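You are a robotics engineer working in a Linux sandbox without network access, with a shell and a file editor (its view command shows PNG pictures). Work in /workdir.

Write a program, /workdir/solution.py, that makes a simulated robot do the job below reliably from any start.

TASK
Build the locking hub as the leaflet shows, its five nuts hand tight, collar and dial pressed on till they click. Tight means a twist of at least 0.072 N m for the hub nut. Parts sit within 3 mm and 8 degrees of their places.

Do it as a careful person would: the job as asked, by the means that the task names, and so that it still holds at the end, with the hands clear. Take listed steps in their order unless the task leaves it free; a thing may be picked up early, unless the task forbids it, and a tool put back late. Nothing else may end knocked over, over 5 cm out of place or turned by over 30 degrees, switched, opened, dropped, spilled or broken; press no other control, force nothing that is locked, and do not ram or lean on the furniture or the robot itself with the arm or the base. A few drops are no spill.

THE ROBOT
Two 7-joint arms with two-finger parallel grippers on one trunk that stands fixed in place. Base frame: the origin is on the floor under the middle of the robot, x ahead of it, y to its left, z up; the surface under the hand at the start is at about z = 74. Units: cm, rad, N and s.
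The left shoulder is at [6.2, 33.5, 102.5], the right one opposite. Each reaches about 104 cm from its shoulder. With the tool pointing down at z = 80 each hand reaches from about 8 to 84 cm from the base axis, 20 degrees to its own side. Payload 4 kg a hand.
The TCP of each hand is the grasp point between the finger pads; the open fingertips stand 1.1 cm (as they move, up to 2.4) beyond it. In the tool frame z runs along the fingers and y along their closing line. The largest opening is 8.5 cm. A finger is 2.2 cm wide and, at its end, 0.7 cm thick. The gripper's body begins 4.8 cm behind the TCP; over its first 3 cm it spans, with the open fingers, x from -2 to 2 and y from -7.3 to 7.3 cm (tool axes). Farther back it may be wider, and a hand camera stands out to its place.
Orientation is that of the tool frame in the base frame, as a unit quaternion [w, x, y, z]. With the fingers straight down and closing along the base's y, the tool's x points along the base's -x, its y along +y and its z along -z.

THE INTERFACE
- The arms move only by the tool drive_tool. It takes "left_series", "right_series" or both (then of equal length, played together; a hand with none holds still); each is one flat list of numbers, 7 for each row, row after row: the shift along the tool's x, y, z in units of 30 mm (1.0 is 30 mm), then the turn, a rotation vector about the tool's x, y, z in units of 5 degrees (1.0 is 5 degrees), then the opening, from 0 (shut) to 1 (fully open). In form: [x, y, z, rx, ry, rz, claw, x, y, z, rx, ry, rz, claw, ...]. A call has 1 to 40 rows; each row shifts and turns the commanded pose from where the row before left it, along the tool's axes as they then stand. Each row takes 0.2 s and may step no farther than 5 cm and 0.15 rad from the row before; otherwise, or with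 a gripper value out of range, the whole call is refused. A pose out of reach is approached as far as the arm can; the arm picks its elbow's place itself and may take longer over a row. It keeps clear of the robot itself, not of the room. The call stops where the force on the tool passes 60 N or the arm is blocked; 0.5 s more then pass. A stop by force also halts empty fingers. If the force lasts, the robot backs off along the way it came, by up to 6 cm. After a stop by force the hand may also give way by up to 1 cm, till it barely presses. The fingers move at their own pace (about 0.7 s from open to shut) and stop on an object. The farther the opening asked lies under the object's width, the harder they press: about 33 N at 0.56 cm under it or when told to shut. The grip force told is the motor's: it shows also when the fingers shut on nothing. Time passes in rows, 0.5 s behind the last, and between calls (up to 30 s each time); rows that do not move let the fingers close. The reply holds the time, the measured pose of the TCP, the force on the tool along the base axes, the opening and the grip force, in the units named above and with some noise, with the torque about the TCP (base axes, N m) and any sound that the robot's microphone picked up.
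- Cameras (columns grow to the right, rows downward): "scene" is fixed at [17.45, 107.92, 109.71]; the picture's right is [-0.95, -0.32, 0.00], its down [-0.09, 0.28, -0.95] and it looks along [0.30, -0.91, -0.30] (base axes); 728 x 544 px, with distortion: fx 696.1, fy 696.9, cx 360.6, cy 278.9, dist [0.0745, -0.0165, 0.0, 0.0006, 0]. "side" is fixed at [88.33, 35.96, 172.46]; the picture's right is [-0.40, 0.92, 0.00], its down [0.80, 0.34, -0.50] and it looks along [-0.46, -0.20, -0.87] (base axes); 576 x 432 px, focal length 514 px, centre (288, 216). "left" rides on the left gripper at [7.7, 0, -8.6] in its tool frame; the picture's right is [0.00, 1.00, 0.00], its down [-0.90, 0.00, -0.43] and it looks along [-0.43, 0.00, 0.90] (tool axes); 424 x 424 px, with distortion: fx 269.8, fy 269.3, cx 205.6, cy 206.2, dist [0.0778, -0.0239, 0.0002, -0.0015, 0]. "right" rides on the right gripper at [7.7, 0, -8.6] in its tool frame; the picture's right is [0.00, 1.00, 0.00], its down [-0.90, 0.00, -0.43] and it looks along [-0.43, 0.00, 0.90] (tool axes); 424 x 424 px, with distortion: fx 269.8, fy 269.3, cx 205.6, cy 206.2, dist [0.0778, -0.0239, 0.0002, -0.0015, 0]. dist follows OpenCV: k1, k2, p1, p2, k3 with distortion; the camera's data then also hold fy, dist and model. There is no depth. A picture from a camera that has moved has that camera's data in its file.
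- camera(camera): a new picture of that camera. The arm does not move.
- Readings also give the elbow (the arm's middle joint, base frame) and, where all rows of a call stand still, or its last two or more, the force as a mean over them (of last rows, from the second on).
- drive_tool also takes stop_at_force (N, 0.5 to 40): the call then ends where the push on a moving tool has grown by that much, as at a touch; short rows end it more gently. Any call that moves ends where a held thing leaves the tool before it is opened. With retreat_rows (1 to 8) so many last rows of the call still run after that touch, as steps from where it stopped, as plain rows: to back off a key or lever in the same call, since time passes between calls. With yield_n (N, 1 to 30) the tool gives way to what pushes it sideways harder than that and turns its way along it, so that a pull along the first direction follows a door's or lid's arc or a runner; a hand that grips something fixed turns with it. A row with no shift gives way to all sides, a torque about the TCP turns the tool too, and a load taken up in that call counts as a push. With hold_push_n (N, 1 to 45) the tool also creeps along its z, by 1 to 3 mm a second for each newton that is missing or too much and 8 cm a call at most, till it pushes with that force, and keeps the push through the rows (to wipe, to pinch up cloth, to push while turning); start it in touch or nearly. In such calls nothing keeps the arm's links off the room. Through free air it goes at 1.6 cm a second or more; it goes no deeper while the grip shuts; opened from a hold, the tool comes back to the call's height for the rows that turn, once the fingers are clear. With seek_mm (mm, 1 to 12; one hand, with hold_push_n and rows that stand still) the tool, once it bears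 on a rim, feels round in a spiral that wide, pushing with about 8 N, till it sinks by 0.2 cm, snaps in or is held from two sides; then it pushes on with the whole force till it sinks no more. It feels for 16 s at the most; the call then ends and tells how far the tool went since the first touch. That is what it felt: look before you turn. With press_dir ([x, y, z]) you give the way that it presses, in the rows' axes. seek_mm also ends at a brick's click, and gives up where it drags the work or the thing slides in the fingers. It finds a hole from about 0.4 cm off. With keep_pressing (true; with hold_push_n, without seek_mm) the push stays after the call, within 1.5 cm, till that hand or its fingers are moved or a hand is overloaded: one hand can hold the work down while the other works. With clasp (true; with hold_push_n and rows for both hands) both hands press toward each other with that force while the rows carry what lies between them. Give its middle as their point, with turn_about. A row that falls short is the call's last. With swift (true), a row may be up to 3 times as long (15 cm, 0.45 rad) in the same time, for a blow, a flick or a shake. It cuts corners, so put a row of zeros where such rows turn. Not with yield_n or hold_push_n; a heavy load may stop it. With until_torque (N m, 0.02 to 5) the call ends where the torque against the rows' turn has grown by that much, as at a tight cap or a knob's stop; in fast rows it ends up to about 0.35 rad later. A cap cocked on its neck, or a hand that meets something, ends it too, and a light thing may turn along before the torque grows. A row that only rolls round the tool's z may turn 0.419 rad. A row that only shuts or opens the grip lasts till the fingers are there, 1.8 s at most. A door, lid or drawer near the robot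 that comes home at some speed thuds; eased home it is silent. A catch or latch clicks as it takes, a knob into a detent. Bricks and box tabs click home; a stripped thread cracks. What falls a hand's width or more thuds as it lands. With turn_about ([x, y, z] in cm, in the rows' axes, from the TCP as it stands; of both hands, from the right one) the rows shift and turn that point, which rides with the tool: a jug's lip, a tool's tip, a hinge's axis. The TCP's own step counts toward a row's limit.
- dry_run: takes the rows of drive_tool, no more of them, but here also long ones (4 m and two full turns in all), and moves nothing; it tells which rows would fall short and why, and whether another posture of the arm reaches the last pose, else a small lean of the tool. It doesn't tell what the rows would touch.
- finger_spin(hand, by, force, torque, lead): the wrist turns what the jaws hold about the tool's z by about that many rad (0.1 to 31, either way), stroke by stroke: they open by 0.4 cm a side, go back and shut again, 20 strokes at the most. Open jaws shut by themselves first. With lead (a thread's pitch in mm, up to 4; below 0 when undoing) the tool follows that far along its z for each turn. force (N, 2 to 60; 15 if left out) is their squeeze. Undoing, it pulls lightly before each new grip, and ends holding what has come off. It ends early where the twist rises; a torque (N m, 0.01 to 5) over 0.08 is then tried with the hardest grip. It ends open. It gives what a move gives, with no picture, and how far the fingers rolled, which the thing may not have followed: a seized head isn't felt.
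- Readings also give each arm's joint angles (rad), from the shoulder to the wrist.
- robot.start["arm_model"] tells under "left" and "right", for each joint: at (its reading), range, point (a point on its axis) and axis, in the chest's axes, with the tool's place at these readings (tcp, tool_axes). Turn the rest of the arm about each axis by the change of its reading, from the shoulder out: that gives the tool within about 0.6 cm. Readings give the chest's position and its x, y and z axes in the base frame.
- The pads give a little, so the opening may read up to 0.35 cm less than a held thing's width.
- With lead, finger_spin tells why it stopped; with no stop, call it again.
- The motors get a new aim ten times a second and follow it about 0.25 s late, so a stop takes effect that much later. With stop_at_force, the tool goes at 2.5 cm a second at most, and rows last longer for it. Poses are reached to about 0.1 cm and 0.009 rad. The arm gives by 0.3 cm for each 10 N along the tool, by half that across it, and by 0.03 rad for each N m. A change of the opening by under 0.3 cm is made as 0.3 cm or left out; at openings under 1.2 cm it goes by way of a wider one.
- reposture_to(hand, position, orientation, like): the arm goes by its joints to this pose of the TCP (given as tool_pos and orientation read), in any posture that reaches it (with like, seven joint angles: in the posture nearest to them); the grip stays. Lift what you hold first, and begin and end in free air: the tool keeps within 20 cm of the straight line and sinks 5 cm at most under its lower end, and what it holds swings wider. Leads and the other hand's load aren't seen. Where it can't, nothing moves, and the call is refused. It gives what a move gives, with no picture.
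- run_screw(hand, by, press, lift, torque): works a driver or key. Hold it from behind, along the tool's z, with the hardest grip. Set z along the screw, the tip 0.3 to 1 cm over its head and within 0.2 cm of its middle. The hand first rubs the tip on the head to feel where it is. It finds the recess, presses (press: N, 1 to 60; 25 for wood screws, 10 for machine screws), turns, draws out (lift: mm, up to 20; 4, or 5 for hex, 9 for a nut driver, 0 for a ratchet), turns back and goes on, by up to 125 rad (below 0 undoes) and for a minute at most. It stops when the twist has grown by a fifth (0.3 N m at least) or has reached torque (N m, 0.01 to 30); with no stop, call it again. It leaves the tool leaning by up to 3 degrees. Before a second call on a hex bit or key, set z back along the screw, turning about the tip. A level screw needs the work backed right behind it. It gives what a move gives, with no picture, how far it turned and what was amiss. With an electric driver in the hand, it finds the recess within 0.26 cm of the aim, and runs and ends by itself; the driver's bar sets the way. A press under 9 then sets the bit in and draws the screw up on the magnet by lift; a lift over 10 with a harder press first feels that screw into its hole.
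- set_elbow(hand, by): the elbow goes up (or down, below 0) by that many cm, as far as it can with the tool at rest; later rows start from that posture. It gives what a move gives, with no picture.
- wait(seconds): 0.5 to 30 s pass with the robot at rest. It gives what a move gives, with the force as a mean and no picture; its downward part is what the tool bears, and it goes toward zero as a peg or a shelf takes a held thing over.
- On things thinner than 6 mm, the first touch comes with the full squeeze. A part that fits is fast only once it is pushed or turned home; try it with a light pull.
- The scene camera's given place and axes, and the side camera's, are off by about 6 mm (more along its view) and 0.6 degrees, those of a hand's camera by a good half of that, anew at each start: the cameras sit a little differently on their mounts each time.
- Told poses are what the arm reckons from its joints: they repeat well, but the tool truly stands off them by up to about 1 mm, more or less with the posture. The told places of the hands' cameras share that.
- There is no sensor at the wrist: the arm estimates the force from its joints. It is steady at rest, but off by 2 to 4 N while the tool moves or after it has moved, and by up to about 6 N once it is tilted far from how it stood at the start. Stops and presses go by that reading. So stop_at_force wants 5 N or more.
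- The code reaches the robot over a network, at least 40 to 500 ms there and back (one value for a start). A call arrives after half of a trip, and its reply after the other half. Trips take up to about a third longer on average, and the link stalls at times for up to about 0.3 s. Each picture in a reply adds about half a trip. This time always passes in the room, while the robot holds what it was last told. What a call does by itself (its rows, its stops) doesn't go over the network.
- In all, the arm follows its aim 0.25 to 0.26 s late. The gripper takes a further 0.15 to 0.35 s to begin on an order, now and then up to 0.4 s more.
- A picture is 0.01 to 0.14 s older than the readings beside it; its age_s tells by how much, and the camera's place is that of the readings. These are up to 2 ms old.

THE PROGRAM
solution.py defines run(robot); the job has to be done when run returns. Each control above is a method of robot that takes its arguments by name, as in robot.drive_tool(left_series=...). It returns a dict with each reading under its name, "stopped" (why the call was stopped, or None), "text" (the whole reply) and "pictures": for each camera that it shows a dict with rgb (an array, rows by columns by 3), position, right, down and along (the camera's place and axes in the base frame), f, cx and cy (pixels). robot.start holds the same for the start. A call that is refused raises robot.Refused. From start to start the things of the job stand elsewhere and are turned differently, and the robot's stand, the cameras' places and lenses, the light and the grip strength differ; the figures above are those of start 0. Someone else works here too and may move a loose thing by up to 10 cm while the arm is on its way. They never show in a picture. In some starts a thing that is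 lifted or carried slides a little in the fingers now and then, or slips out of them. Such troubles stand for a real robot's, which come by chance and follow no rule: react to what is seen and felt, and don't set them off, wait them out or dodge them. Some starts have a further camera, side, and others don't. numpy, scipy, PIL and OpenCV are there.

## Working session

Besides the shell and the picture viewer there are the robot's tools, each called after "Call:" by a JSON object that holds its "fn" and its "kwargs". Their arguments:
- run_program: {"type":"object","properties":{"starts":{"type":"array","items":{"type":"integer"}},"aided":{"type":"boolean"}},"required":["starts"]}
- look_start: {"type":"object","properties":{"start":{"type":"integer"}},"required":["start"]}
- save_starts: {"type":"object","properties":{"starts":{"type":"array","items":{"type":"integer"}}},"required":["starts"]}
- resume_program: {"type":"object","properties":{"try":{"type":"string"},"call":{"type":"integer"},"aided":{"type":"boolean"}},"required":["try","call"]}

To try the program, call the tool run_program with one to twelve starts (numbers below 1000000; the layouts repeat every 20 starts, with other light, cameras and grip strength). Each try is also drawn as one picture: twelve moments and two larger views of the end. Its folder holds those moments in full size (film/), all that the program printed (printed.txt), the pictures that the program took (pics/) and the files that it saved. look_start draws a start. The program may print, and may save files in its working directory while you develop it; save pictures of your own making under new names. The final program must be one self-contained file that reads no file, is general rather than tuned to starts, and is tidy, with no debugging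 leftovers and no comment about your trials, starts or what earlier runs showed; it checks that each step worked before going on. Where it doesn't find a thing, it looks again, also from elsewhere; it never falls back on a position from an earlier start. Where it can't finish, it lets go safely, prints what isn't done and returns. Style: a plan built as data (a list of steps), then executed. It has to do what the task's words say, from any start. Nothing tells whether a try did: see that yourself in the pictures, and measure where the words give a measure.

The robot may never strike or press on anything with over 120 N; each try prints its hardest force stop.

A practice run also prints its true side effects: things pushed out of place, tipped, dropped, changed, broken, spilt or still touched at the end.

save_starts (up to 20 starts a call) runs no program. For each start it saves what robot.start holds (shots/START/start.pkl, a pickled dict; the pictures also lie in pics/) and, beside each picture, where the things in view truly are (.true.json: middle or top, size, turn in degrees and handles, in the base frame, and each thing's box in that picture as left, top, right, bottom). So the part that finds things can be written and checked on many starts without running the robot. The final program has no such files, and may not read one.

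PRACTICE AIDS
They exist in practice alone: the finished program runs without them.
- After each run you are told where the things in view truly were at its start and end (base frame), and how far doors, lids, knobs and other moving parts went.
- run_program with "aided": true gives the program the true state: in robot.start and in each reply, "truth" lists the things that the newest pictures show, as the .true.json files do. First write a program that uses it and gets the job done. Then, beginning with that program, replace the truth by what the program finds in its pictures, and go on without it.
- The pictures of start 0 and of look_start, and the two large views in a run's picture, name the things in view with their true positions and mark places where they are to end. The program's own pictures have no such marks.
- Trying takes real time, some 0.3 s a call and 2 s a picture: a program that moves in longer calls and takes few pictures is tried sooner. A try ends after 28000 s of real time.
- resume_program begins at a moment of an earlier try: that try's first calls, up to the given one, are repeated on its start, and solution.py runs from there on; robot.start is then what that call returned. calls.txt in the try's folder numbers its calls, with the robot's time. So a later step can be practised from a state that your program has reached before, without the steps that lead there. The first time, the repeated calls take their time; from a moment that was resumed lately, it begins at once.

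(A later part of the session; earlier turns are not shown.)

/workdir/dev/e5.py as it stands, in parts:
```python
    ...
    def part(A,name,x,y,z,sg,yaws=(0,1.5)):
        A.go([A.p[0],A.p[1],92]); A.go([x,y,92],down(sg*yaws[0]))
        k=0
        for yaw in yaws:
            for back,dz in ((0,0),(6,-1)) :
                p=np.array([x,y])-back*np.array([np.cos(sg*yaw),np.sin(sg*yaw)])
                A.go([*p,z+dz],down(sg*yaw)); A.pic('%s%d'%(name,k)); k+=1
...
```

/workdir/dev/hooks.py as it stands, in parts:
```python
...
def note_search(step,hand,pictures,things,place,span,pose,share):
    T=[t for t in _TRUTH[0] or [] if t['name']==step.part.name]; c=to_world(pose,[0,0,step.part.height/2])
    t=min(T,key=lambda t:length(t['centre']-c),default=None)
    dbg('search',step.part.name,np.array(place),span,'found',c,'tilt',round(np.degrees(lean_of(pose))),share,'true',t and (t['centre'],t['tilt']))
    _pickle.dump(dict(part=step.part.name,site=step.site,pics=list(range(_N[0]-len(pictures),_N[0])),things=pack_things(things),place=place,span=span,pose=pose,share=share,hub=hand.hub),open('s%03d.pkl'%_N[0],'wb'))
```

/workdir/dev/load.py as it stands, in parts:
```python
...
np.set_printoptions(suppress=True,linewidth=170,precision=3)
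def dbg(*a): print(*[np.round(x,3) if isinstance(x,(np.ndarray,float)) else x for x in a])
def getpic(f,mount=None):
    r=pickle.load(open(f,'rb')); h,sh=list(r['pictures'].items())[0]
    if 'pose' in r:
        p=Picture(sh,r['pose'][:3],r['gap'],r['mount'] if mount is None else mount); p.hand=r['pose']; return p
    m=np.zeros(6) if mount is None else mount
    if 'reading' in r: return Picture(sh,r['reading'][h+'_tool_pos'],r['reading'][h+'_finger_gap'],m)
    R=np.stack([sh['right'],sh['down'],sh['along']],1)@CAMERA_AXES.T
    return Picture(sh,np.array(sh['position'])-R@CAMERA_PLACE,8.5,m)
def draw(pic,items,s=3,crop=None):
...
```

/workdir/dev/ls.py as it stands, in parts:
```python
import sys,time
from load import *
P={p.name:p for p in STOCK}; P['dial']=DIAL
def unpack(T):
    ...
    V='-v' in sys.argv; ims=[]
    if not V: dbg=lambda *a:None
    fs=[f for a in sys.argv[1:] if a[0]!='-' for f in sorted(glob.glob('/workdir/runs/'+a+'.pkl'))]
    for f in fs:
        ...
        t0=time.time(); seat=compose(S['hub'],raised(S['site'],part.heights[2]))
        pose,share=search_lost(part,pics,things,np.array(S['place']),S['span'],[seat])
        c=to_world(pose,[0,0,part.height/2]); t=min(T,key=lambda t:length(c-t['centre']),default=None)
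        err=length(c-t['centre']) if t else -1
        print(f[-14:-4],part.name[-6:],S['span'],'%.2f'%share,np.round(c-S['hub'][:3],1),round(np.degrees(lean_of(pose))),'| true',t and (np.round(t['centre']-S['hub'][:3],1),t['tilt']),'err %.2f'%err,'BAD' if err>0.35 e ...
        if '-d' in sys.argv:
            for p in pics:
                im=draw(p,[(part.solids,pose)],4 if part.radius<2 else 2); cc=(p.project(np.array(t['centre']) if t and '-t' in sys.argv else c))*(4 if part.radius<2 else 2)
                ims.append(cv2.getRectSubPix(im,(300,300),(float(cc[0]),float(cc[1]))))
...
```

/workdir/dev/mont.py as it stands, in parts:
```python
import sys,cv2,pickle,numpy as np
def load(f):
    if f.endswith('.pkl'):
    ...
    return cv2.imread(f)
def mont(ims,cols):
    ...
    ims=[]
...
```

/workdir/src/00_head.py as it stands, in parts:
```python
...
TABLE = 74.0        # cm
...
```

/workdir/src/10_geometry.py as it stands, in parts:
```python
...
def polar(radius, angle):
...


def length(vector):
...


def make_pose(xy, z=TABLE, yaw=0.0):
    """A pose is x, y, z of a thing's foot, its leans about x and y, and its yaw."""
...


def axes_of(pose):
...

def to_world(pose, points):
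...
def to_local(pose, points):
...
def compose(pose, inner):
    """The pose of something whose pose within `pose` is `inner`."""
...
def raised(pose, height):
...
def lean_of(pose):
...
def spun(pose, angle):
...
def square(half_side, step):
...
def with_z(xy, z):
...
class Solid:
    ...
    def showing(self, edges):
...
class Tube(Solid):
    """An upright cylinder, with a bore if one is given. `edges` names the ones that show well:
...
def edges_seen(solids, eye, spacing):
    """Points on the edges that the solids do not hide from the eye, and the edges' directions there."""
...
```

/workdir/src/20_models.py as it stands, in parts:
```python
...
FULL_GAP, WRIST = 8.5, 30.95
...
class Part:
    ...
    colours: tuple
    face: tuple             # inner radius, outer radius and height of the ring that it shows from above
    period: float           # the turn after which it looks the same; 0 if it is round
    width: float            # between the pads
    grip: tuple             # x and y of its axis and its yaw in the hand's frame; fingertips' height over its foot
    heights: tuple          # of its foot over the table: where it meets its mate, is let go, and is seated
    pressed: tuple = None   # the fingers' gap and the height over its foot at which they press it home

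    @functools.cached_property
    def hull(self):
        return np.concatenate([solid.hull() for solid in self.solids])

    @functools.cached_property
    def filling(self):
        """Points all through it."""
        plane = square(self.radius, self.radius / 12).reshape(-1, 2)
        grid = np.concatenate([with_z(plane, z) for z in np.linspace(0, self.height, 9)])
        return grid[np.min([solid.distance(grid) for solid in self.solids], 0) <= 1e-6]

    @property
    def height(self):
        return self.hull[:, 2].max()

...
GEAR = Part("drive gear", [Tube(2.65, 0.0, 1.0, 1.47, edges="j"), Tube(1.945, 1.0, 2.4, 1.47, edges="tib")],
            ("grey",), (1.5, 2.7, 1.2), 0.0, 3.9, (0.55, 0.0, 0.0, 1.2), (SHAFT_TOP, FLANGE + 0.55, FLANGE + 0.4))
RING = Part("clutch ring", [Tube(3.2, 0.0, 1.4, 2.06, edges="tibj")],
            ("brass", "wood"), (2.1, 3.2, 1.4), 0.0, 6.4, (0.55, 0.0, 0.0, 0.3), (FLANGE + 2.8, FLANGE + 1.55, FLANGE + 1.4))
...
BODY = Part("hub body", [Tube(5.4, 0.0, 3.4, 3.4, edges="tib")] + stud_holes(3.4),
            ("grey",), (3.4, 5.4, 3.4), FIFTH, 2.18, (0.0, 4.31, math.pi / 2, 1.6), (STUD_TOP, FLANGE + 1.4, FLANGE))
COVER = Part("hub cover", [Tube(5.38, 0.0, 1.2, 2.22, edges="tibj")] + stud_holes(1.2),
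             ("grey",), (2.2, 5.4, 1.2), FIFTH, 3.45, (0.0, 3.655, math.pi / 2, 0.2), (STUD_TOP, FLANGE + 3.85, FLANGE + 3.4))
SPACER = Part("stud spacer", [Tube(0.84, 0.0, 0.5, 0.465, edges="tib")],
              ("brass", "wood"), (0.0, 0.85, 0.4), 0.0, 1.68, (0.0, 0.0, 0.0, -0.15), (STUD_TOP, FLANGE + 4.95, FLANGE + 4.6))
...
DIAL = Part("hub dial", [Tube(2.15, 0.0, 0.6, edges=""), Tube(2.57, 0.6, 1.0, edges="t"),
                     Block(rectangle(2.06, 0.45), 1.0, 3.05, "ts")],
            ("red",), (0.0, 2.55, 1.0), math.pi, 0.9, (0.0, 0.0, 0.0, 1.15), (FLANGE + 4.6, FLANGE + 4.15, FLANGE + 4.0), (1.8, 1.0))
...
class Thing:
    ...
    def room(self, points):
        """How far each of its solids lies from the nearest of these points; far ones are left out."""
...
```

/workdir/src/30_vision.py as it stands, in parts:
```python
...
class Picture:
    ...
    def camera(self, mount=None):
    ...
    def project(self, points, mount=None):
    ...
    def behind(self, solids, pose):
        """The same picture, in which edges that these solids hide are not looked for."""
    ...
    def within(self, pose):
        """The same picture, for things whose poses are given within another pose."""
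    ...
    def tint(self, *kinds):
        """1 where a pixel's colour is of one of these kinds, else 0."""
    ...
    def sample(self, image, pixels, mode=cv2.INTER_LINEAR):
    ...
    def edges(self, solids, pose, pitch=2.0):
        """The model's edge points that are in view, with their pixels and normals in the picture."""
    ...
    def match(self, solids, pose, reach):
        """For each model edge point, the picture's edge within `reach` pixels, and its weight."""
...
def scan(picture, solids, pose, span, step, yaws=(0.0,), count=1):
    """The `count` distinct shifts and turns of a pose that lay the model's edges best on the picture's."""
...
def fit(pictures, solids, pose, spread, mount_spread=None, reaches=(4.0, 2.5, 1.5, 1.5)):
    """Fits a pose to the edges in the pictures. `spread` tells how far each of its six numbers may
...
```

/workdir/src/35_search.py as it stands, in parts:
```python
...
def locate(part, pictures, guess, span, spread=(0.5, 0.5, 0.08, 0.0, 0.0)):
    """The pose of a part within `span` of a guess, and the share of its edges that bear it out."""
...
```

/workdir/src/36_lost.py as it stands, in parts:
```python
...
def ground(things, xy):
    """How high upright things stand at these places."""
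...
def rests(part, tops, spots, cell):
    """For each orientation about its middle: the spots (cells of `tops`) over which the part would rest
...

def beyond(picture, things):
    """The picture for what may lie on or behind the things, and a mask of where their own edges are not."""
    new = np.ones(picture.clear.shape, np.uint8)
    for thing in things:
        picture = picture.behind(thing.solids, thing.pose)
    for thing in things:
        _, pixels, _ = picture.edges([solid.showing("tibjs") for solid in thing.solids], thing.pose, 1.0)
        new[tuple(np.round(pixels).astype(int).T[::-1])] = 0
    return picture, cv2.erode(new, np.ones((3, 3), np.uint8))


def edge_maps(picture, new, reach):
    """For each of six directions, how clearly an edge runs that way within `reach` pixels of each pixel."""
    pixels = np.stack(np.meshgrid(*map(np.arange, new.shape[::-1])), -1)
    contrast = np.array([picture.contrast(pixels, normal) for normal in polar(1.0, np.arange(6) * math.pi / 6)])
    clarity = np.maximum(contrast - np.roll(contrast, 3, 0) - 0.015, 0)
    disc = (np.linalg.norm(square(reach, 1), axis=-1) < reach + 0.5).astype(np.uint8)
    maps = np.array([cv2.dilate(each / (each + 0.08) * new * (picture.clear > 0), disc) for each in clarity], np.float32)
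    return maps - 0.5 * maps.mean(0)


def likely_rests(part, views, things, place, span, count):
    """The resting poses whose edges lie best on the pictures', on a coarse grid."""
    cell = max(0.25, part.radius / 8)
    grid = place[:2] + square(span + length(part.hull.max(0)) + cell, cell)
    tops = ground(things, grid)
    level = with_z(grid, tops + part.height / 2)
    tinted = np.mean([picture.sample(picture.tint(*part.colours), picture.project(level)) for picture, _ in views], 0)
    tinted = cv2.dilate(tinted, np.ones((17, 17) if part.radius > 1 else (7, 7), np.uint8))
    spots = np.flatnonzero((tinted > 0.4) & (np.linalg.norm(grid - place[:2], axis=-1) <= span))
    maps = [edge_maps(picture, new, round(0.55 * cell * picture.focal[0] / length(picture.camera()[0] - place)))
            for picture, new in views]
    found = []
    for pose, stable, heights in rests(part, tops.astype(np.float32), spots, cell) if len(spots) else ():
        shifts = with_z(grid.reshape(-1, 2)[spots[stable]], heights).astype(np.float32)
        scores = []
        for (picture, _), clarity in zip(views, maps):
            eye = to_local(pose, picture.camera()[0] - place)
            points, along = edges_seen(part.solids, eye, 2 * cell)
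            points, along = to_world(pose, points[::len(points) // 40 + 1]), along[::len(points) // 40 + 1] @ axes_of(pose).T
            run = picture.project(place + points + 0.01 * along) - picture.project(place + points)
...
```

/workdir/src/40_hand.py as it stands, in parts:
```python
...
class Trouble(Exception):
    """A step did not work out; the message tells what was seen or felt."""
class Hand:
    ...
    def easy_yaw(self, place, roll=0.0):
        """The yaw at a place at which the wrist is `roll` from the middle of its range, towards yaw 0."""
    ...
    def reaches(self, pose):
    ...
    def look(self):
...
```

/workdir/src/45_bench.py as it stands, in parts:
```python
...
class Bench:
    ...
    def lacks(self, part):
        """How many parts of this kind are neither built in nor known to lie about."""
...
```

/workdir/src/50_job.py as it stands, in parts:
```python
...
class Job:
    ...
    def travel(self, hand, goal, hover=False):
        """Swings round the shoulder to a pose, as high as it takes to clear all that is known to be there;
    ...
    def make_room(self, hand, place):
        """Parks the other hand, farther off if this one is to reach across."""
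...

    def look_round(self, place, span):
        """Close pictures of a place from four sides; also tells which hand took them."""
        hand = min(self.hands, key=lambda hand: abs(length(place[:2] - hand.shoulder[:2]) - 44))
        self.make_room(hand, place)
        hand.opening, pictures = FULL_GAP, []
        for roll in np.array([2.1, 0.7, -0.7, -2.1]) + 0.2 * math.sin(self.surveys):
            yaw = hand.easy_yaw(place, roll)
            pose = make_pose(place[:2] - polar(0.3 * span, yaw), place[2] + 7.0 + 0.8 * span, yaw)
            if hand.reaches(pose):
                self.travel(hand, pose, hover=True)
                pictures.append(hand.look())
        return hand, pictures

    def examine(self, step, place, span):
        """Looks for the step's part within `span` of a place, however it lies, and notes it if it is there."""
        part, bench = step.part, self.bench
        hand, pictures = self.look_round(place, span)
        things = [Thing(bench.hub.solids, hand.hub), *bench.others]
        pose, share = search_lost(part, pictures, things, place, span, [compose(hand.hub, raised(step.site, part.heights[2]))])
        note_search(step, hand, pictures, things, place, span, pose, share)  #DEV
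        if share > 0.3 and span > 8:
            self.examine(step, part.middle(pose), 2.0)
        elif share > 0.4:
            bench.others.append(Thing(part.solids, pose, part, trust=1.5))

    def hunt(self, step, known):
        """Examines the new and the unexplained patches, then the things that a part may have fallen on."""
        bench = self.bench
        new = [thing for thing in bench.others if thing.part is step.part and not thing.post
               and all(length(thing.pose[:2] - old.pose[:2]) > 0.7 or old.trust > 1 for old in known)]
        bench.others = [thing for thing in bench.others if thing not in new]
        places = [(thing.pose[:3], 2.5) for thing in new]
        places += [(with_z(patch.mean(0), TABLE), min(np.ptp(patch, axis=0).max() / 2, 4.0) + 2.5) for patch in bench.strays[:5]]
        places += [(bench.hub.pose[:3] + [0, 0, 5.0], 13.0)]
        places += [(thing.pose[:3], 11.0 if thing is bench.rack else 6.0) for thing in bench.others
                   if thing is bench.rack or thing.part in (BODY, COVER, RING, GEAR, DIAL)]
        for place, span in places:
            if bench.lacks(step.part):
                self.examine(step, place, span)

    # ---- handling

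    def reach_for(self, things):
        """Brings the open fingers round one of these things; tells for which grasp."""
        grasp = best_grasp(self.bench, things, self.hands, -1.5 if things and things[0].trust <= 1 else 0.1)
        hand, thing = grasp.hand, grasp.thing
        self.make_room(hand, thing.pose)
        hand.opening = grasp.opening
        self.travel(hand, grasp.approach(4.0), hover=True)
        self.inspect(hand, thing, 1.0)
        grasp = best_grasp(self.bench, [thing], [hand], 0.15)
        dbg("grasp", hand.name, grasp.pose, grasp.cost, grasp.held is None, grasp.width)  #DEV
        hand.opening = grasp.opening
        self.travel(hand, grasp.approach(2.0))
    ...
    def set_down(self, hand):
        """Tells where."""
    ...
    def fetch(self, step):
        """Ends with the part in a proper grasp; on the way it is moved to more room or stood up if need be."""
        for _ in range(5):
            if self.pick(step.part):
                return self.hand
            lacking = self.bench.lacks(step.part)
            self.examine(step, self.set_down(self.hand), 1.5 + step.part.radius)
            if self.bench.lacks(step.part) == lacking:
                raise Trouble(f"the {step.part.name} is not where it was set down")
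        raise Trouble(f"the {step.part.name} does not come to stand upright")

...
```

```bash
cd /workdir/dev && python - <<'E'
s=open('load.py').read()
s=s.replace("def dbg(*a): print(*[np.round(x,3) if isinstance(x,(np.ndarray,float)) else x for x in a])","import sys\ndef dbg(*a):\n    if '-v' in sys.argv: print(*[np.round(x,3) if isinstance(x,(np.ndarray,float)) else x for x in a])")
open('load.py','w').write(s)
s=open('ls.py').read()
s=s.replace("    if not V: dbg=lambda *a:None\n","").replace("for f in sorted(glob.glob('/workdir/runs/'+a+'.pkl'))]","for f in sorted(glob.glob('/workdir/runs/'+a+'.pkl')) if 'state' not in f]")
s=s.replace("t and (np.round(t['centre']-S['hub'][:3],1),t['tilt'])","*((np.round(t['centre']-S['hub'][:3],1),t['tilt']) if t else ())")
open('ls.py','w').write(s)
E
(python ls.py '018_start81/s*' > /tmp/o1 2>&1 &) ; python ls.py '018_start83/s0[5-9]*' '018_start82/s0[0-6]*' '018_start82/s11*' 2>&1 | cut -c1-150| head -40; sleep 20; cut -c1-150 /tmp/o1 | head -30
```

```text
art83/s051 h ring 2.5 0.00 [-35.5   1.8   0.7] 0 | true err -1.00  0s
art83/s058 collar 13.0 0.39 [  3.6 -10.4   0.8] 1 | true [-4.9  4.4  3.9] 57 err 17.34 BAD 10s
art83/s062 collar 2.5 0.41 [-4.9  4.4  4. ] 61 | true [-5.   4.5  3.9] 57 err 0.19  4s
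/workdir/src/36_lost.py:84: RuntimeWarning: Mean of empty slice.
  scores.append(clarity[way, pixels[..., 1], pixels[..., 0]].mean(1))
numpy/_core/_methods.py:136: RuntimeWarning: invalid va
  ret = um.true_divide(
art83/s069 b dial 13.0 0.79 [ -2.2 -10.8   1.5] 1 | true err -1.00  29s
art83/s076 b body 13.0 0.19 [-1.3 -6.7 10.2] 91 | true err -1.00  9s
art83/s083  cover 13.0 0.62 [ 0.2  1.5 11.6] 179 | true err -1.00  12s
art82/s037 spacer 13.0 0.77 [11.2 -4.2  0.4] 1 | true [11.1 -4.3  0.2] 0 err 0.24  5s
art82/s041 spacer 2.5 0.85 [11.1 -4.4  0.3] 4 | true [11.1 -4.3  0.2] 0 err 0.08  6s
art82/s048 spacer 13.0 0.79 [11.2 -4.2  0.3] 1 | true [11.1 -4.3  0.2] 0 err 0.22  5s
art82/s052 spacer 2.5 0.52 [ 2.2  0.6 10. ] 1 | true [ 2.2  0.7 10. ] 0 err 0.05  3s
art82/s059 spacer 13.0 0.75 [11.2 -4.2  0.4] 3 | true [11.1 -4.3  0.2] 0 err 0.24  4s
art82/s063 spacer 2.5 0.64 [-0.2 -0.3  9.1] 3 | true [-0.2 -0.3  9.1] 180 err 0.03  3s
art82/s115 b dial 13.0 0.52 [-0.8 -3.5 11.3] 165 | true err -1.00  30s
art81/s037 spacer 13.0 0.47 [ 4.7 -3.2  3. ] 97 | true err -1.00  6s
art81/s041 spacer 2.5 0.84 [17.1 29.9  0.2] 1 | true [17.1 29.9  0.2] 0 err 0.03  2s
art81/s048 spacer 13.0 0.43 [-4.7 -3.4  3.2] 102 | true [-0.8 -1.8  6. ] 90 err 5.05 BAD 6s
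art81/s052 spacer 2.5 0.40 [-1.4 -2.7 10.4] 52 | true [-0.8 -1.8  6. ] 90 err 4.56 BAD 3s
art81/s061 ub nut 13.0 0.53 [ 3.5 -3.9 10.5] 5 | true [ 3.5 -3.9 10.4] 0 err 0.08  13s
art81/s065 ub nut 2.5 0.57 [ 3.5 -3.9 10.5] 1 | true [ 3.5 -3.9 10.4] 0 err 0.12  7s
art81/s074 ub nut 13.0 0.61 [ 3.5 -3.9 10.5] 0 | true [ 3.5 -3.9 10.4] 0 err 0.10  13s
art81/s078 ub nut 2.5 0.55 [ -4.3 -12.7   0.8] 113 | true [ -4.3 -12.9   0.7] 98 err 0.20  7s
art81/s085 ub nut 13.0 0.62 [ 3.5 -3.9 10.5] 2 | true [ 3.5 -3.9 10.4] 0 err 0.08  14s
art81/s089 ub nut 2.5 0.64 [ 3.6  3.  10.5] 180 | true [ 3.6  3.  10.4] 180 err 0.11  6s
art81/s095 ub nut 13.0 0.58 [ 3.6  3.  10.5] 178 | true [ 3.6  3.  10.4] 180 err 0.14  12s
art81/s099 ub nut 2.5 0.68 [-18.1 -20.5   0.7] 97 | true [-18.1 -20.5   0.7] 98 err 0.01  4s
/workdir/src/36_lost.py:84: RuntimeWarning: Mean of empty slice.
  scores.append(clarity[way, pixels[..., 1], pixels[..., 0]].mean(1))
numpy/_core/_methods.py:136: RuntimeWarning: invalid va
  ret = um.true_divide(
art81/s106 b dial 13.0 0.54 [ 0.5 -1.3 11.4] 2 | true err -1.00  33s
```

```bash
cd /workdir/dev && python ls.py 018_start81/s037 018_start81/s052 018_start83/s062 018_start82/s115 018_start81/s106 -d 2>&1 | grep art8 | cut -c1-150
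```

```text
art81/s037 spacer 13.0 0.47 [ 4.7 -3.2  3. ] 97 | true err -1.00  5s
art81/s052 spacer 2.5 0.40 [-1.4 -2.7 10.4] 52 | true [-0.8 -1.8  6. ] 90 err 4.56 BAD 3s
art83/s062 collar 2.5 0.41 [-4.9  4.4  4. ] 61 | true [-5.   4.5  3.9] 57 err 0.19  3s
art82/s115 b dial 13.0 0.52 [-0.8 -3.5 11.3] 165 | true err -1.00  28s
art81/s106 b dial 13.0 0.54 [ 0.5 -1.3 11.4] 2 | true err -1.00  31s
```

View /workdir/dev/a.png

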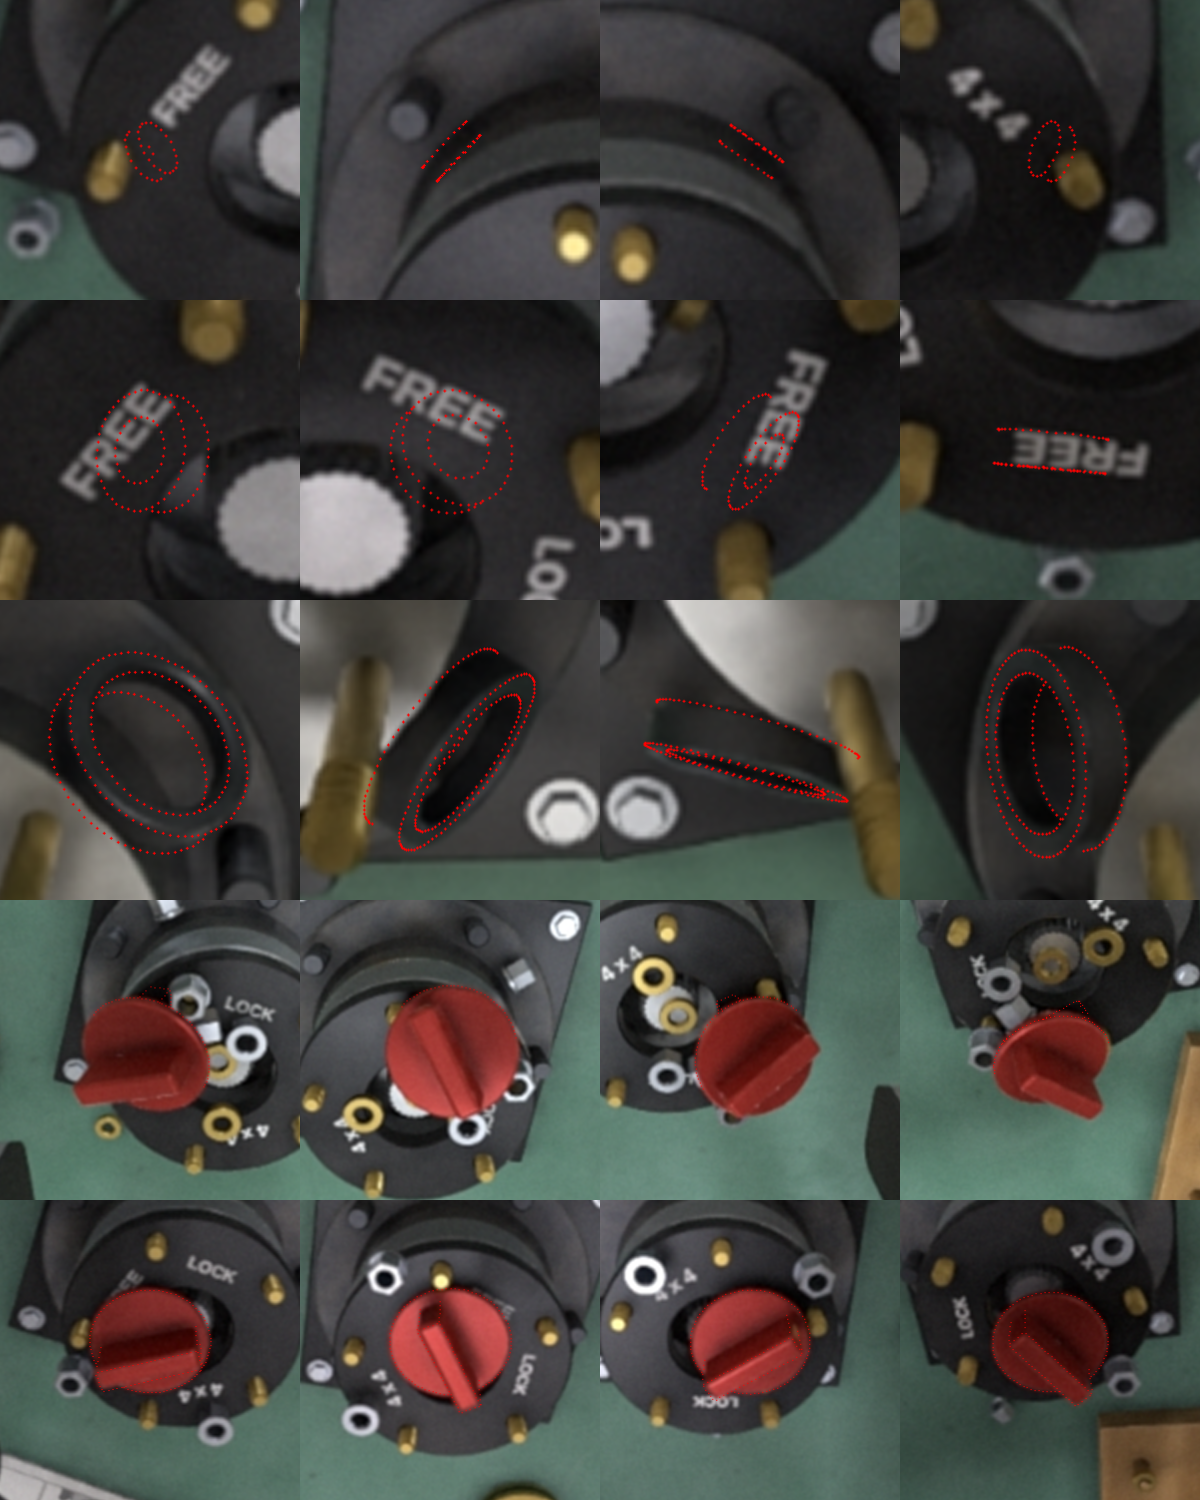

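```bash
cd /workdir && python - <<'E'
s=open('src/36_lost.py').read()
i=s.index('def beyond')
s=s[:i]+'''def beyond(picture, things):
    """The picture for what may lie on or behind the things, and a mask of where their own edges are not."""
    new = np.ones(picture.clear.shape, np.uint8)
    for thing in things:
        picture = picture.behind(thing.solids, thing.pose)
    for thing in things:
        _, pixels, _ = picture.edges([solid.showing("tibjs") for solid in thing.solids], thing.pose, 1.0)
        new[tuple(np.round(pixels).astype(int).T[::-1])] = 0
    return picture, cv2.erode(new, np.ones((3, 3), np.uint8))


def edge_maps(picture, new, reach):
    """For each of six directions, how clearly an edge runs that way within `reach` pixels of each pixel."""
    pixels = np.stack(np.meshgrid(*map(np.arange, new.shape[::-1])), -1)
    contrast = np.array([picture.contrast(pixels, normal) for normal in polar(1.0, np.arange(6) * math.pi / 6)])
    clarity = np.maximum(contrast - np.roll(contrast, 3, 0) - 0.015, 0)
    disc = (np.linalg.norm(square(reach, 1), axis=-1) < reach + 0.5).astype(np.uint8)
    maps = np.array([cv2.dilate(each / (each + 0.08) * new * (picture.clear > 0), disc) for each in clarity], np.float32)
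    return maps - 0.5 * maps.mean(0)


def likely_rests(part, views, things, place, span):
    """The resting poses whose edges lie best on the pictures', on a coarse grid and a few to each place."""
    cell = max(0.25, part.radius / 8)
    grid = place[:2] + square(span + part.radius + part.height, cell)
    tops = ground(things, grid)
    level = with_z(grid, tops + part.height / 2)
    tinted = np.mean([picture.sample(picture.tint(*part.colours), picture.project(level)) for picture, _ in views], 0)
    tinted = cv2.dilate(tinted, np.ones((17, 17) if part.radius > 1 else (7, 7), np.uint8))
    spots = np.flatnonzero((tinted > 0.4) & (np.linalg.norm(grid - place[:2], axis=-1) <= span))
    maps = [edge_maps(picture, new, round(0.55 * cell * picture.focal[0] / length(picture.camera()[0] - place)))
            for picture, new in views]
    found = []
    for pose, stable, heights in rests(part, tops.astype(np.float32), spots, cell) if len(spots) else ():
        middles = with_z(grid.reshape(-1, 2)[spots[stable]], heights)
        scores = []
        for (picture, _), clarity in zip(views, maps):
            points, along = edges_seen(part.wire, to_local(pose, picture.camera()[0] - place), 2 * cell)
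            some = slice(0, None, len(points) // 40 + 1)
            points = to_world(pose, points[some])
            run = picture.project(place + points + 0.01 * along[some] @ axes_of(pose).T) - picture.project(place + points)
            way = np.round(np.arctan2(run[:, 1], run[:, 0]) * 6 / math.pi + 3).astype(int) % 6
            pixels = np.round(picture.project(middles[:, None] + points)).astype(int).clip(0, len(picture.clear) - 1)
            scores.append(clarity[way, pixels[..., 1], pixels[..., 0]].sum(1) / (len(points) + 2))
        score = np.average(np.sort(scores, 0), 0, np.arange(1, len(views) + 1))
        found += [(score[k], middles[k], pose + np.r_[middles[k], 0, 0, 0]) for k in np.argsort(-score)[:20]]
    chosen = np.zeros((0, 3))
    for _, middle, pose in sorted(found, key=lambda each: -each[0]):
        apart = np.linalg.norm(chosen - middle, axis=1)
        if len(chosen) < 40 and (apart < 2.5 * cell).sum() < 6 and (apart < 10 * cell).sum() < 16:
            chosen = np.r_[chosen, [middle]]
            yield pose


def settle(part, views, guess, free=1.0):
    """Fits a pose near a guess. Tells how well edges that are no other thing's, and colours, bear it out."""
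    spread = np.array([0.4, 0.4, 0.4 * free, 0.3 * free, 0.3 * free, 0.3 * bool(part.period)])
    pictures = [picture.within(guess) for picture, _ in views]
    pose = compose(guess, fit(pictures, part.wire, np.zeros(6), spread, reaches=(5.0, 3.0, 2.0, 1.5))[0])
    hits, tints = [], []
    for picture, new in views:
        points, pixels, _, weight = picture.match(part.wire, pose, 1.5)
        near = np.linalg.norm(pixels - picture.project(to_world(pose, points)), axis=1) < 0.9
        hits += list(np.minimum(3 * weight, 1) * near * (0.3 + 0.7 * picture.sample(new, pixels, cv2.INTER_NEAREST)))
        tints.append(picture.sample(picture.tint(*part.colours), picture.project(to_world(pose, part.filling))).mean())
    return pose, sum(hits) / (len(hits) + 20) * min(np.mean(tints) / 0.6, 1.0)


def lettered(pictures, pose):
    """Whether the cover's upper face shows its white lettering."""
    angles = np.linspace(0, 2 * math.pi, 200)
    face = to_world(pose, with_z(np.concatenate([polar(radius, angles) for radius in (3.0, 3.2, 3.4, 3.6)]), COVER.height))
    levels = [picture.sample(picture.soft, picture.project(face)).mean(1) + 10 for picture in pictures]
    return np.median([np.mean(level > 1.7 * np.median(level)) for level in levels]) > 0.04


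def search_lost(part, pictures, things, place, span, seat):
    """The part as it rests on or beside the things within `span` of a place, or on its seat.
    Its trust is over 1 by as much as the pictures bear it out."""
    around = place[:2] + square(span + 5.0, 2.0).reshape(-1, 2)
    things = [thing for thing in things if min(thing.room(with_z(around, thing.pose[2]))) < 2.0]
    views = [beyond(picture, things) for picture in pictures]
    found = []
    for guess in [seat, *likely_rests(part, views, things, place, span)]:
        pose, share = settle(part, views, guess)
        points = to_world(pose, part.filling)
        found.append((pose, share - np.mean(points[:, 2] < ground(things, points[:, :2]) - 0.25)))
        dbg('  cand', part.middle(guess), round(np.degrees(lean_of(guess))), '->', to_world(pose, [0, 0, part.height / 2]), round(np.degrees(lean_of(pose))), share, found[-1][1])  #DEV
    pose, share = max(found, key=lambda each: each[1])
    overturn = np.array([0.0, 0.0, part.height, math.pi, 0.0, 0.0])
    if (part.reversible or part is COVER) and lean_of(pose) > math.pi / 2:
        pose = compose(pose, overturn)
    if lean_of(pose) * part.radius < 0.16:
        level = make_pose(part.middle(pose), pose[2], pose[5])
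        support = ground(things, to_world(level, part.filling[part.filling[:, 2] < 0.01])[:, :2]).max()
        level[2] = support if abs(support - level[2]) < 0.35 else level[2]
        pose = settle(part, views, level, 0.0)[0] * [1, 1, 1, 0, 0, 1]
    if part is COVER and lean_of(pose) < 1.0 and not lettered(pictures, pose):
        pose = compose(pose, overturn)
    return Thing(part.solids, pose, part, 1.0 + max(share, 0.0))
'''
open('src/36_lost.py','w').write(s)
s=open('src/20_models.py').read()
s=s.replace('''    @functools.cached_property
    def filling(self):''','''    @functools.cached_property
    def wire(self):
        """Its solids with the edges that show from any side; the gear's teeth leave no clean rim."""
        return self.solids if self is GEAR else [solid.showing("tibjs") if solid.z1 > solid.z0 else solid for solid in self.solids]

    @functools.cached_property
    def filling(self):''')
open('src/20_models.py','w').write(s)
s=open('dev/ls.py').read()
s=s.replace("pose,share=search_lost(part,pics,things,np.array(S['place']),S['span'],[seat])","th=search_lost(part,pics,things,np.array(S['place']),S['span'],seat); pose,share=th.pose,th.trust-1")
s=s.replace("draw(p,[(part.solids,pose)]","draw(p,[(part.wire,pose)]")
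open('dev/ls.py','w').write(s)
E
cd dev; (python ls.py '018_start81/s*' '018_start83/s0[0-4]*' > /tmp/o1 2>&1 &) ; python ls.py '018_start83/s0[5-9]*' '018_start82/s*' 2>&1 | cut -c1-150| head -40; sleep 25; cut -c1-150 /tmp/o1 | head -30
```

```text
art83/s051 h ring 2.5 0.00 [0.  0.  7.3] 0 | true err -1.00  0s
art83/s058 collar 13.0 0.43 [-5.   4.4  3.9] 58 | true [-4.9  4.4  3.9] 57 err 0.08  11s
art83/s062 collar 2.5 0.40 [-4.9  4.4  4. ] 61 | true [-5.   4.5  3.9] 57 err 0.18  5s
art83/s069 b dial 13.0 0.73 [ -2.2 -10.8   1.5] 4 | true err -1.00  36s
art83/s076 b body 13.0 0.15 [-1.2 -6.7 10.1] 89 | true err -1.00  11s
art83/s083  cover 13.0 0.63 [ 0.2  1.5 11.7] 0 | true err -1.00  13s
art82/s037 spacer 13.0 0.78 [11.2 -4.2  0.2] 0 | true [11.1 -4.3  0.2] 0 err 0.19  5s
art82/s041 spacer 2.5 0.83 [11.1 -4.4  0.2] 0 | true [11.1 -4.3  0.2] 0 err 0.07  2s
art82/s048 spacer 13.0 0.81 [11.2 -4.2  0.2] 0 | true [11.1 -4.3  0.2] 0 err 0.21  5s
art82/s052 spacer 2.5 0.50 [ 2.2  0.6 10. ] 0 | true [ 2.2  0.7 10. ] 0 err 0.06  3s
art82/s059 spacer 13.0 0.77 [11.2 -4.2  0.2] 0 | true [11.1 -4.3  0.2] 0 err 0.20  5s
art82/s063 spacer 2.5 0.65 [-0.2 -0.3  9.3] 0 | true [-0.2 -0.3  9.1] 180 err 0.26  3s
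art82/s070 ub nut 13.0 0.57 [-2.3  0.1 10.5] 179 | true [-2.3  0.2 10.4] 180 err 0.11  9s
art82/s074 ub nut 2.5 0.56 [-2.4  0.2 10.4] 168 | true [-2.3  0.2 10.4] 180 err 0.11  5s
art82/s081 ub nut 13.0 0.54 [-4.8 -4.8  3.1] 93 | true [-4.9 -4.7  2.9] 92 err 0.18  9s
art82/s085 ub nut 2.5 0.47 [-4.7 -4.5  3. ] 109 | true [-4.9 -4.7  2.9] 92 err 0.29  6s
art82/s093 ub nut 13.0 0.61 [-4.8 -4.7  2.9] 94 | true [-4.9 -4.7  2.9] 92 err 0.12  12s
art82/s097 ub nut 2.5 0.59 [-2.4  0.3 10.5] 170 | true [-2.3  0.2 10.4] 180 err 0.18  7s
art82/s104 ub nut 13.0 0.51 [-4.8 -4.7  3.1] 92 | true [-4.9 -4.7  2.9] 92 err 0.20  12s
art82/s108 ub nut 2.5 0.44 [-3.6 -2.6 11.6] 0 | true [-3.6 -2.6 11.6] 0 err 0.09  6s
art82/s115 b dial 13.0 0.34 [-0.9 -3.4 11.1] 167 | true err -1.00  41s
art81/s037 spacer 13.0 0.09 [ 5.4 -3.   3. ] 85 | true err -1.00  7s
art81/s041 spacer 2.5 0.82 [17.1 29.9  0.2] 0 | true [17.1 29.9  0.2] 0 err 0.05  1s
art81/s048 spacer 13.0 0.09 [ 1.4  4.3 10. ] 0 | true [-0.8 -1.8  6. ] 90 err 7.64 BAD 7s
art81/s052 spacer 2.5 0.13 [-0.8 -1.7  6.1] 81 | true [-0.8 -1.8  6. ] 90 err 0.20  4s
art81/s061 ub nut 13.0 0.49 [ 3.6 -3.9 10.5] 0 | true [ 3.5 -3.9 10.4] 0 err 0.06  13s
art81/s065 ub nut 2.5 0.51 [ 3.5 -3.9 10.5] 0 | true [ 3.5 -3.9 10.4] 0 err 0.06  6s
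art81/s074 ub nut 13.0 0.54 [ 3.5 -3.9 10.5] 0 | true [ 3.5 -3.9 10.4] 0 err 0.05  12s
art81/s078 ub nut 2.5 0.61 [ -4.2 -12.8   0.6] 98 | true [ -4.3 -12.9   0.7] 98 err 0.09  4s
art81/s085 ub nut 13.0 0.66 [ 3.6  3.1 10.5] 177 | true [ 3.6  3.  10.4] 180 err 0.15  12s
art81/s089 ub nut 2.5 0.68 [ 3.6  3.  10.5] 179 | true [ 3.6  3.  10.4] 180 err 0.15  6s
art81/s095 ub nut 13.0 0.60 [ 3.6  3.  10.6] 178 | true [ 3.6  3.  10.4] 180 err 0.17  12s
art81/s099 ub nut 2.5 0.56 [-18.1 -20.5   0.7] 100 | true [-18.1 -20.5   0.7] 98 err 0.03  2s
art81/s106 b dial 13.0 0.51 [ 0.4 -1.4 11.3] 0 | true err -1.00  42s
art83/s025 washer 13.0 0.79 [  3.6 -10.3   0.6] 10 | true [  3.6 -10.4   0.7] 11 err 0.09  9s
art83/s029 washer 2.5 0.73 [  3.5 -10.3   0.6] 10 | true [  3.6 -10.4   0.7] 11 err 0.10  6s
art83/s036 e gear 13.0 0.55 [-1.1 -2.4  7.9] 92 | true [-1.  -2.5  7.9] 90 err 0.13  13s
art83/s040 e gear 2.5 0.65 [-1.1 -2.4  7.9] 89 | true [-1.  -2.5  7.9] 90 err 0.10  6s
art83/s047 h ring 13.0 0.08 [ 3.7 -9.4  2. ] 29 | true err -1.00  10s
```

```bash
cd /workdir && python - <<'E'
s=open('src/36_lost.py').read()
i=s.index('def search_lost')
s=s[:i]+'''def overturned(part, pose, z):
    """Upside down, about the point on its axis at this height."""
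    return compose(pose, np.array([0.0, 0.0, 2 * z, math.pi, 0.0, 0.0]))


def search_lost(part, pictures, things, place, span, seat):
    """The part as it rests on or beside the things within `span` of a place, or on its seat there.
    Its trust is over 1 by as much as the pictures bear it out."""
    around = place[:2] + square(span + 5.0, 2.0).reshape(-1, 2)
    things = [thing for thing in things if min(thing.room(with_z(around, thing.pose[2]))) < 2.0]
    views = [beyond(picture, things) for picture in pictures]

    def tried(guess):
        pose, share = settle(part, views, guess)
        points = to_world(pose, part.filling)
        dbg('  cand', part.middle(guess), round(np.degrees(lean_of(guess))), '->', to_world(pose, [0, 0, part.height / 2]), round(np.degrees(lean_of(pose))), share)  #DEV
        return share - np.mean(points[:, 2] < ground(things, points[:, :2]) - 0.25), tuple(pose)

    guesses = [seat if length(seat[:2] - place[:2]) < span else make_pose(place), *likely_rests(part, views, things, place, span)]
    share, pose = max(map(tried, guesses))
    other_way = overturned(part, np.array(pose), part.middle(np.zeros(6))[2])
    share, pose = max((share, pose), *(tried(spun(other_way, angle)) for angle in np.arange(0, part.period + 0.01, 0.3)))
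    pose = np.array(pose)
    if (part.reversible or part is COVER) and lean_of(pose) > math.pi / 2:
        pose = overturned(part, pose, part.height / 2)
    if lean_of(pose) * part.radius < 0.16:
        level = make_pose(part.middle(pose), pose[2], pose[5])
        support = ground(things, to_world(level, part.filling[part.filling[:, 2] < 0.01])[:, :2]).max()
        level[2] = support if abs(support - level[2]) < 0.35 else level[2]
        pose = settle(part, views, level, 0.0)[0] * [1, 1, 1, 0, 0, 1]
    if part is COVER and lean_of(pose) < 1.0 and not lettered(pictures, pose):
        pose = overturned(part, pose, part.height / 2)
    return Thing(part.solids, pose, part, 1.0 + max(share, 0.0))
'''
open('src/36_lost.py','w').write(s)

s=open('src/50_job.py').read()
i=s.index('    def look_round'); j=s.index('    # ---- handling')
s=s[:i]+'''    def examine(self, step, place, span):
        """The step's part as close pictures from four sides show it, within `span` of a place and however
        it lies. What a wide search finds is looked at again."""
        part, pictures = step.part, []
        hand = min(self.hands, key=lambda hand: abs(length(place[:2] - hand.shoulder[:2]) - 44))
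        self.make_room(hand, place)
        hand.opening = FULL_GAP
        for roll in np.array([2.1, 0.7, -0.7, -2.1]) + 0.2 * math.sin(self.surveys):
            yaw = hand.easy_yaw(place, roll)
            pose = make_pose(place[:2] - polar(0.3 * span, yaw), place[2] + max(7.0 + 0.8 * span, 2 * part.radius + 3), yaw)
            if hand.reaches(pose):
                self.travel(hand, pose, hover=True)
                pictures.append(hand.look())
        if not pictures:
            return Thing(part.solids, make_pose(place), part, 0.0)
        things = [Thing(self.bench.hub.solids, hand.hub), *self.bench.others]
        thing = search_lost(part, pictures, things, place, span, compose(hand.hub, raised(step.site, part.heights[2])))
        note_search(step, hand, pictures, things, place, span, thing.pose, thing.trust - 1)  #DEV
        return self.examine(step, part.middle(thing.pose), 2.0) if span > 8 and thing.trust > 1.25 else thing

    def hunt(self, step, known):
        """Examines the new and the unexplained patches, then the things that a part may have fallen on.
        A doubtful find counts only if there is no better one."""
        bench, part, doubtful = self.bench, step.part, []
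        known = [thing for thing in known if thing.part is part and thing.trust <= 1]
        new = [thing for thing in bench.others if thing.part is part and not thing.post
               and all(length(thing.pose[:2] - old.pose[:2]) > 0.7 for old in known)]
        bench.others = [thing for thing in bench.others if thing not in new]
        places = [(thing.pose[:3], 1.5 + part.radius) for thing in new]
        places += [(with_z(patch.mean(0), TABLE), min(np.ptp(patch, axis=0).max() / 2, 4.0) + 2.5)
                   for patch in bench.strays[:5] if len(patch) > 10 * part.radius]
        places += [(bench.hub.pose[:3] + [0, 0, 5.0], 13.0)]
        places += [(thing.pose[:3], 11.0 if thing is bench.rack else 4.0 + thing.part.radius) for thing in bench.others
                   if thing is bench.rack or thing.part in (BODY, COVER, RING, GEAR, DIAL)]
        for place, span in places:
            if bench.lacks(part):
                thing = self.examine(step, place, span)
                (bench.others if thing.trust > 1.48 else doubtful).append(thing)
        if bench.lacks(part) and max(thing.trust for thing in doubtful) > 1.32:
            bench.others.append(max(doubtful, key=lambda thing: thing.trust))

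'''+s[j:]
s=s.replace('''            lacking = self.bench.lacks(step.part)
            self.examine(step, self.set_down(self.hand), 1.5 + step.part.radius)
            if self.bench.lacks(step.part) == lacking:
                raise Trouble(f"the {step.part.name} is not where it was set down")
''','''            thing = self.examine(step, self.set_down(self.hand), 1.5 + step.part.radius)
            if thing.trust < 1.4:
                raise Trouble(f"the {step.part.name} is not where it was set down")
            self.bench.others.append(thing)
''')
s=s.replace("if bench.lacks(part) and max(thing.trust for thing in doubtful) > 1.32:","if bench.lacks(part) and any(thing.trust > 1.32 for thing in doubtful):")
open('src/50_job.py','w').write(s)
E
cat > dev/t14.py <<'E'
from load import *
import re
rng=np.random.default_rng(0)
ev=[]
for d in sorted(glob.glob('/workdir/runs/01[68]_*')):
    for l in open(d+'/motion.txt'):
        m=re.match(r'# \[(\d+)\] seen stud spacer \[([^\]]*)\]',l)
        if m: ev.append((d,int(m[1]),np.array(m[2].split(),float)))
pin=Tube(0.32,0,0.6,edges='t'); bore=Tube(0.465,0.5,0.5,edges='t')
def mk(sol): return Part('x',sol,(),(),0.0,0,(),())
V={'base':(SPACER,1),'pin':(mk(SPACER.solids+[pin]),1),'bore2':(mk(SPACER.solids+[bore]),1),'ti+bore':(mk([SPACER.solids[0].showing('ti'),bore]),1),'chroma2':(SPACER,2),'chroma3':(SPACER,3),'bore2c2':(mk(SPACER.solids+[bore]),2)}
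R={k:[] for k in V}
for d,k,pose in ev:
    r=pickle.load(open(f'{d}/p{k:03d}.pkl','rb')); T=[t['centre'] for t in r['truth'] or [] if t['name']=='stud spacer']
    if not T: continue
    t=np.array(min(T,key=lambda c:length(c[:2]-pose[:2])))
    if length(t[:2]-pose[:2])>1.2 or abs(t[2]-77.2)>.2: continue
    g=make_pose(t[:2]+rng.normal(0,.25,2),77.0)
    for name,(part,c) in V.items():
        p=getpic(f'{d}/p{k:03d}.pkl'); m=p.soft.mean(2,keepdims=True); p.soft=m+c*(p.soft-m)
        a,sa=locate(part,[p],g,1.0)
        fs=max(fit([p],part.solids,s,[.5,.5,.08,0,0,0],reaches=(2.5,1.5,1.5))[::-1][:1]*(1,)[0] if False else (lambda q:(q[1] if length(q[0][:2]-t[:2])>.35 else 0))(fit([p],part.solids,s,[.5,.5,.08,0,0,0],reaches=(2.5,1.5,1.5))) for s in scan(p,part.solids,g,1.0,0.08,count=8))
        R[name].append((length(a[:2]-t[:2]),sa,fs))
for n,r in R.items():
    r=np.array(r); print(n,len(r),'bad',(r[:,0]>.3).sum(),'err %.3f'%np.median(r[:,0]),'share',np.percentile(r[:,1],[0,5,50]),'false',np.percentile(r[:,2],[50,95,100]),'margin',np.percentile(r[:,1]-r[:,2],[0,5,50]))
E
cd dev; python t14.py
```

```text
base 116 bad 3 err 0.081 share [0.426 0.471 0.698] false [0.428 0.488 0.513] margin [0.    0.057 0.268]
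pin 116 bad 0 err 0.078 share [0.479 0.533 0.738] false [0.395 0.457 0.536] margin [0.084 0.148 0.351]
bore2 116 bad 0 err 0.079 share [0.486 0.559 0.733] false [0.427 0.489 0.544] margin [0.055 0.12  0.306]
ti+bore 116 bad 0 err 0.080 share [0.506 0.563 0.764] false [0.451 0.521 0.557] margin [0.04  0.12  0.309]
chroma2 116 bad 0 err 0.080 share [0.493 0.619 0.795] false [0.44  0.51  0.565] margin [0.057 0.185 0.348]
chroma3 116 bad 0 err 0.080 share [0.666 0.733 0.848] false [0.456 0.535 0.575] margin [0.103 0.255 0.405]
bore2c2 116 bad 0 err 0.081 share [0.57  0.661 0.828] false [0.439 0.502 0.604] margin [0.105 0.203 0.37 ]
```

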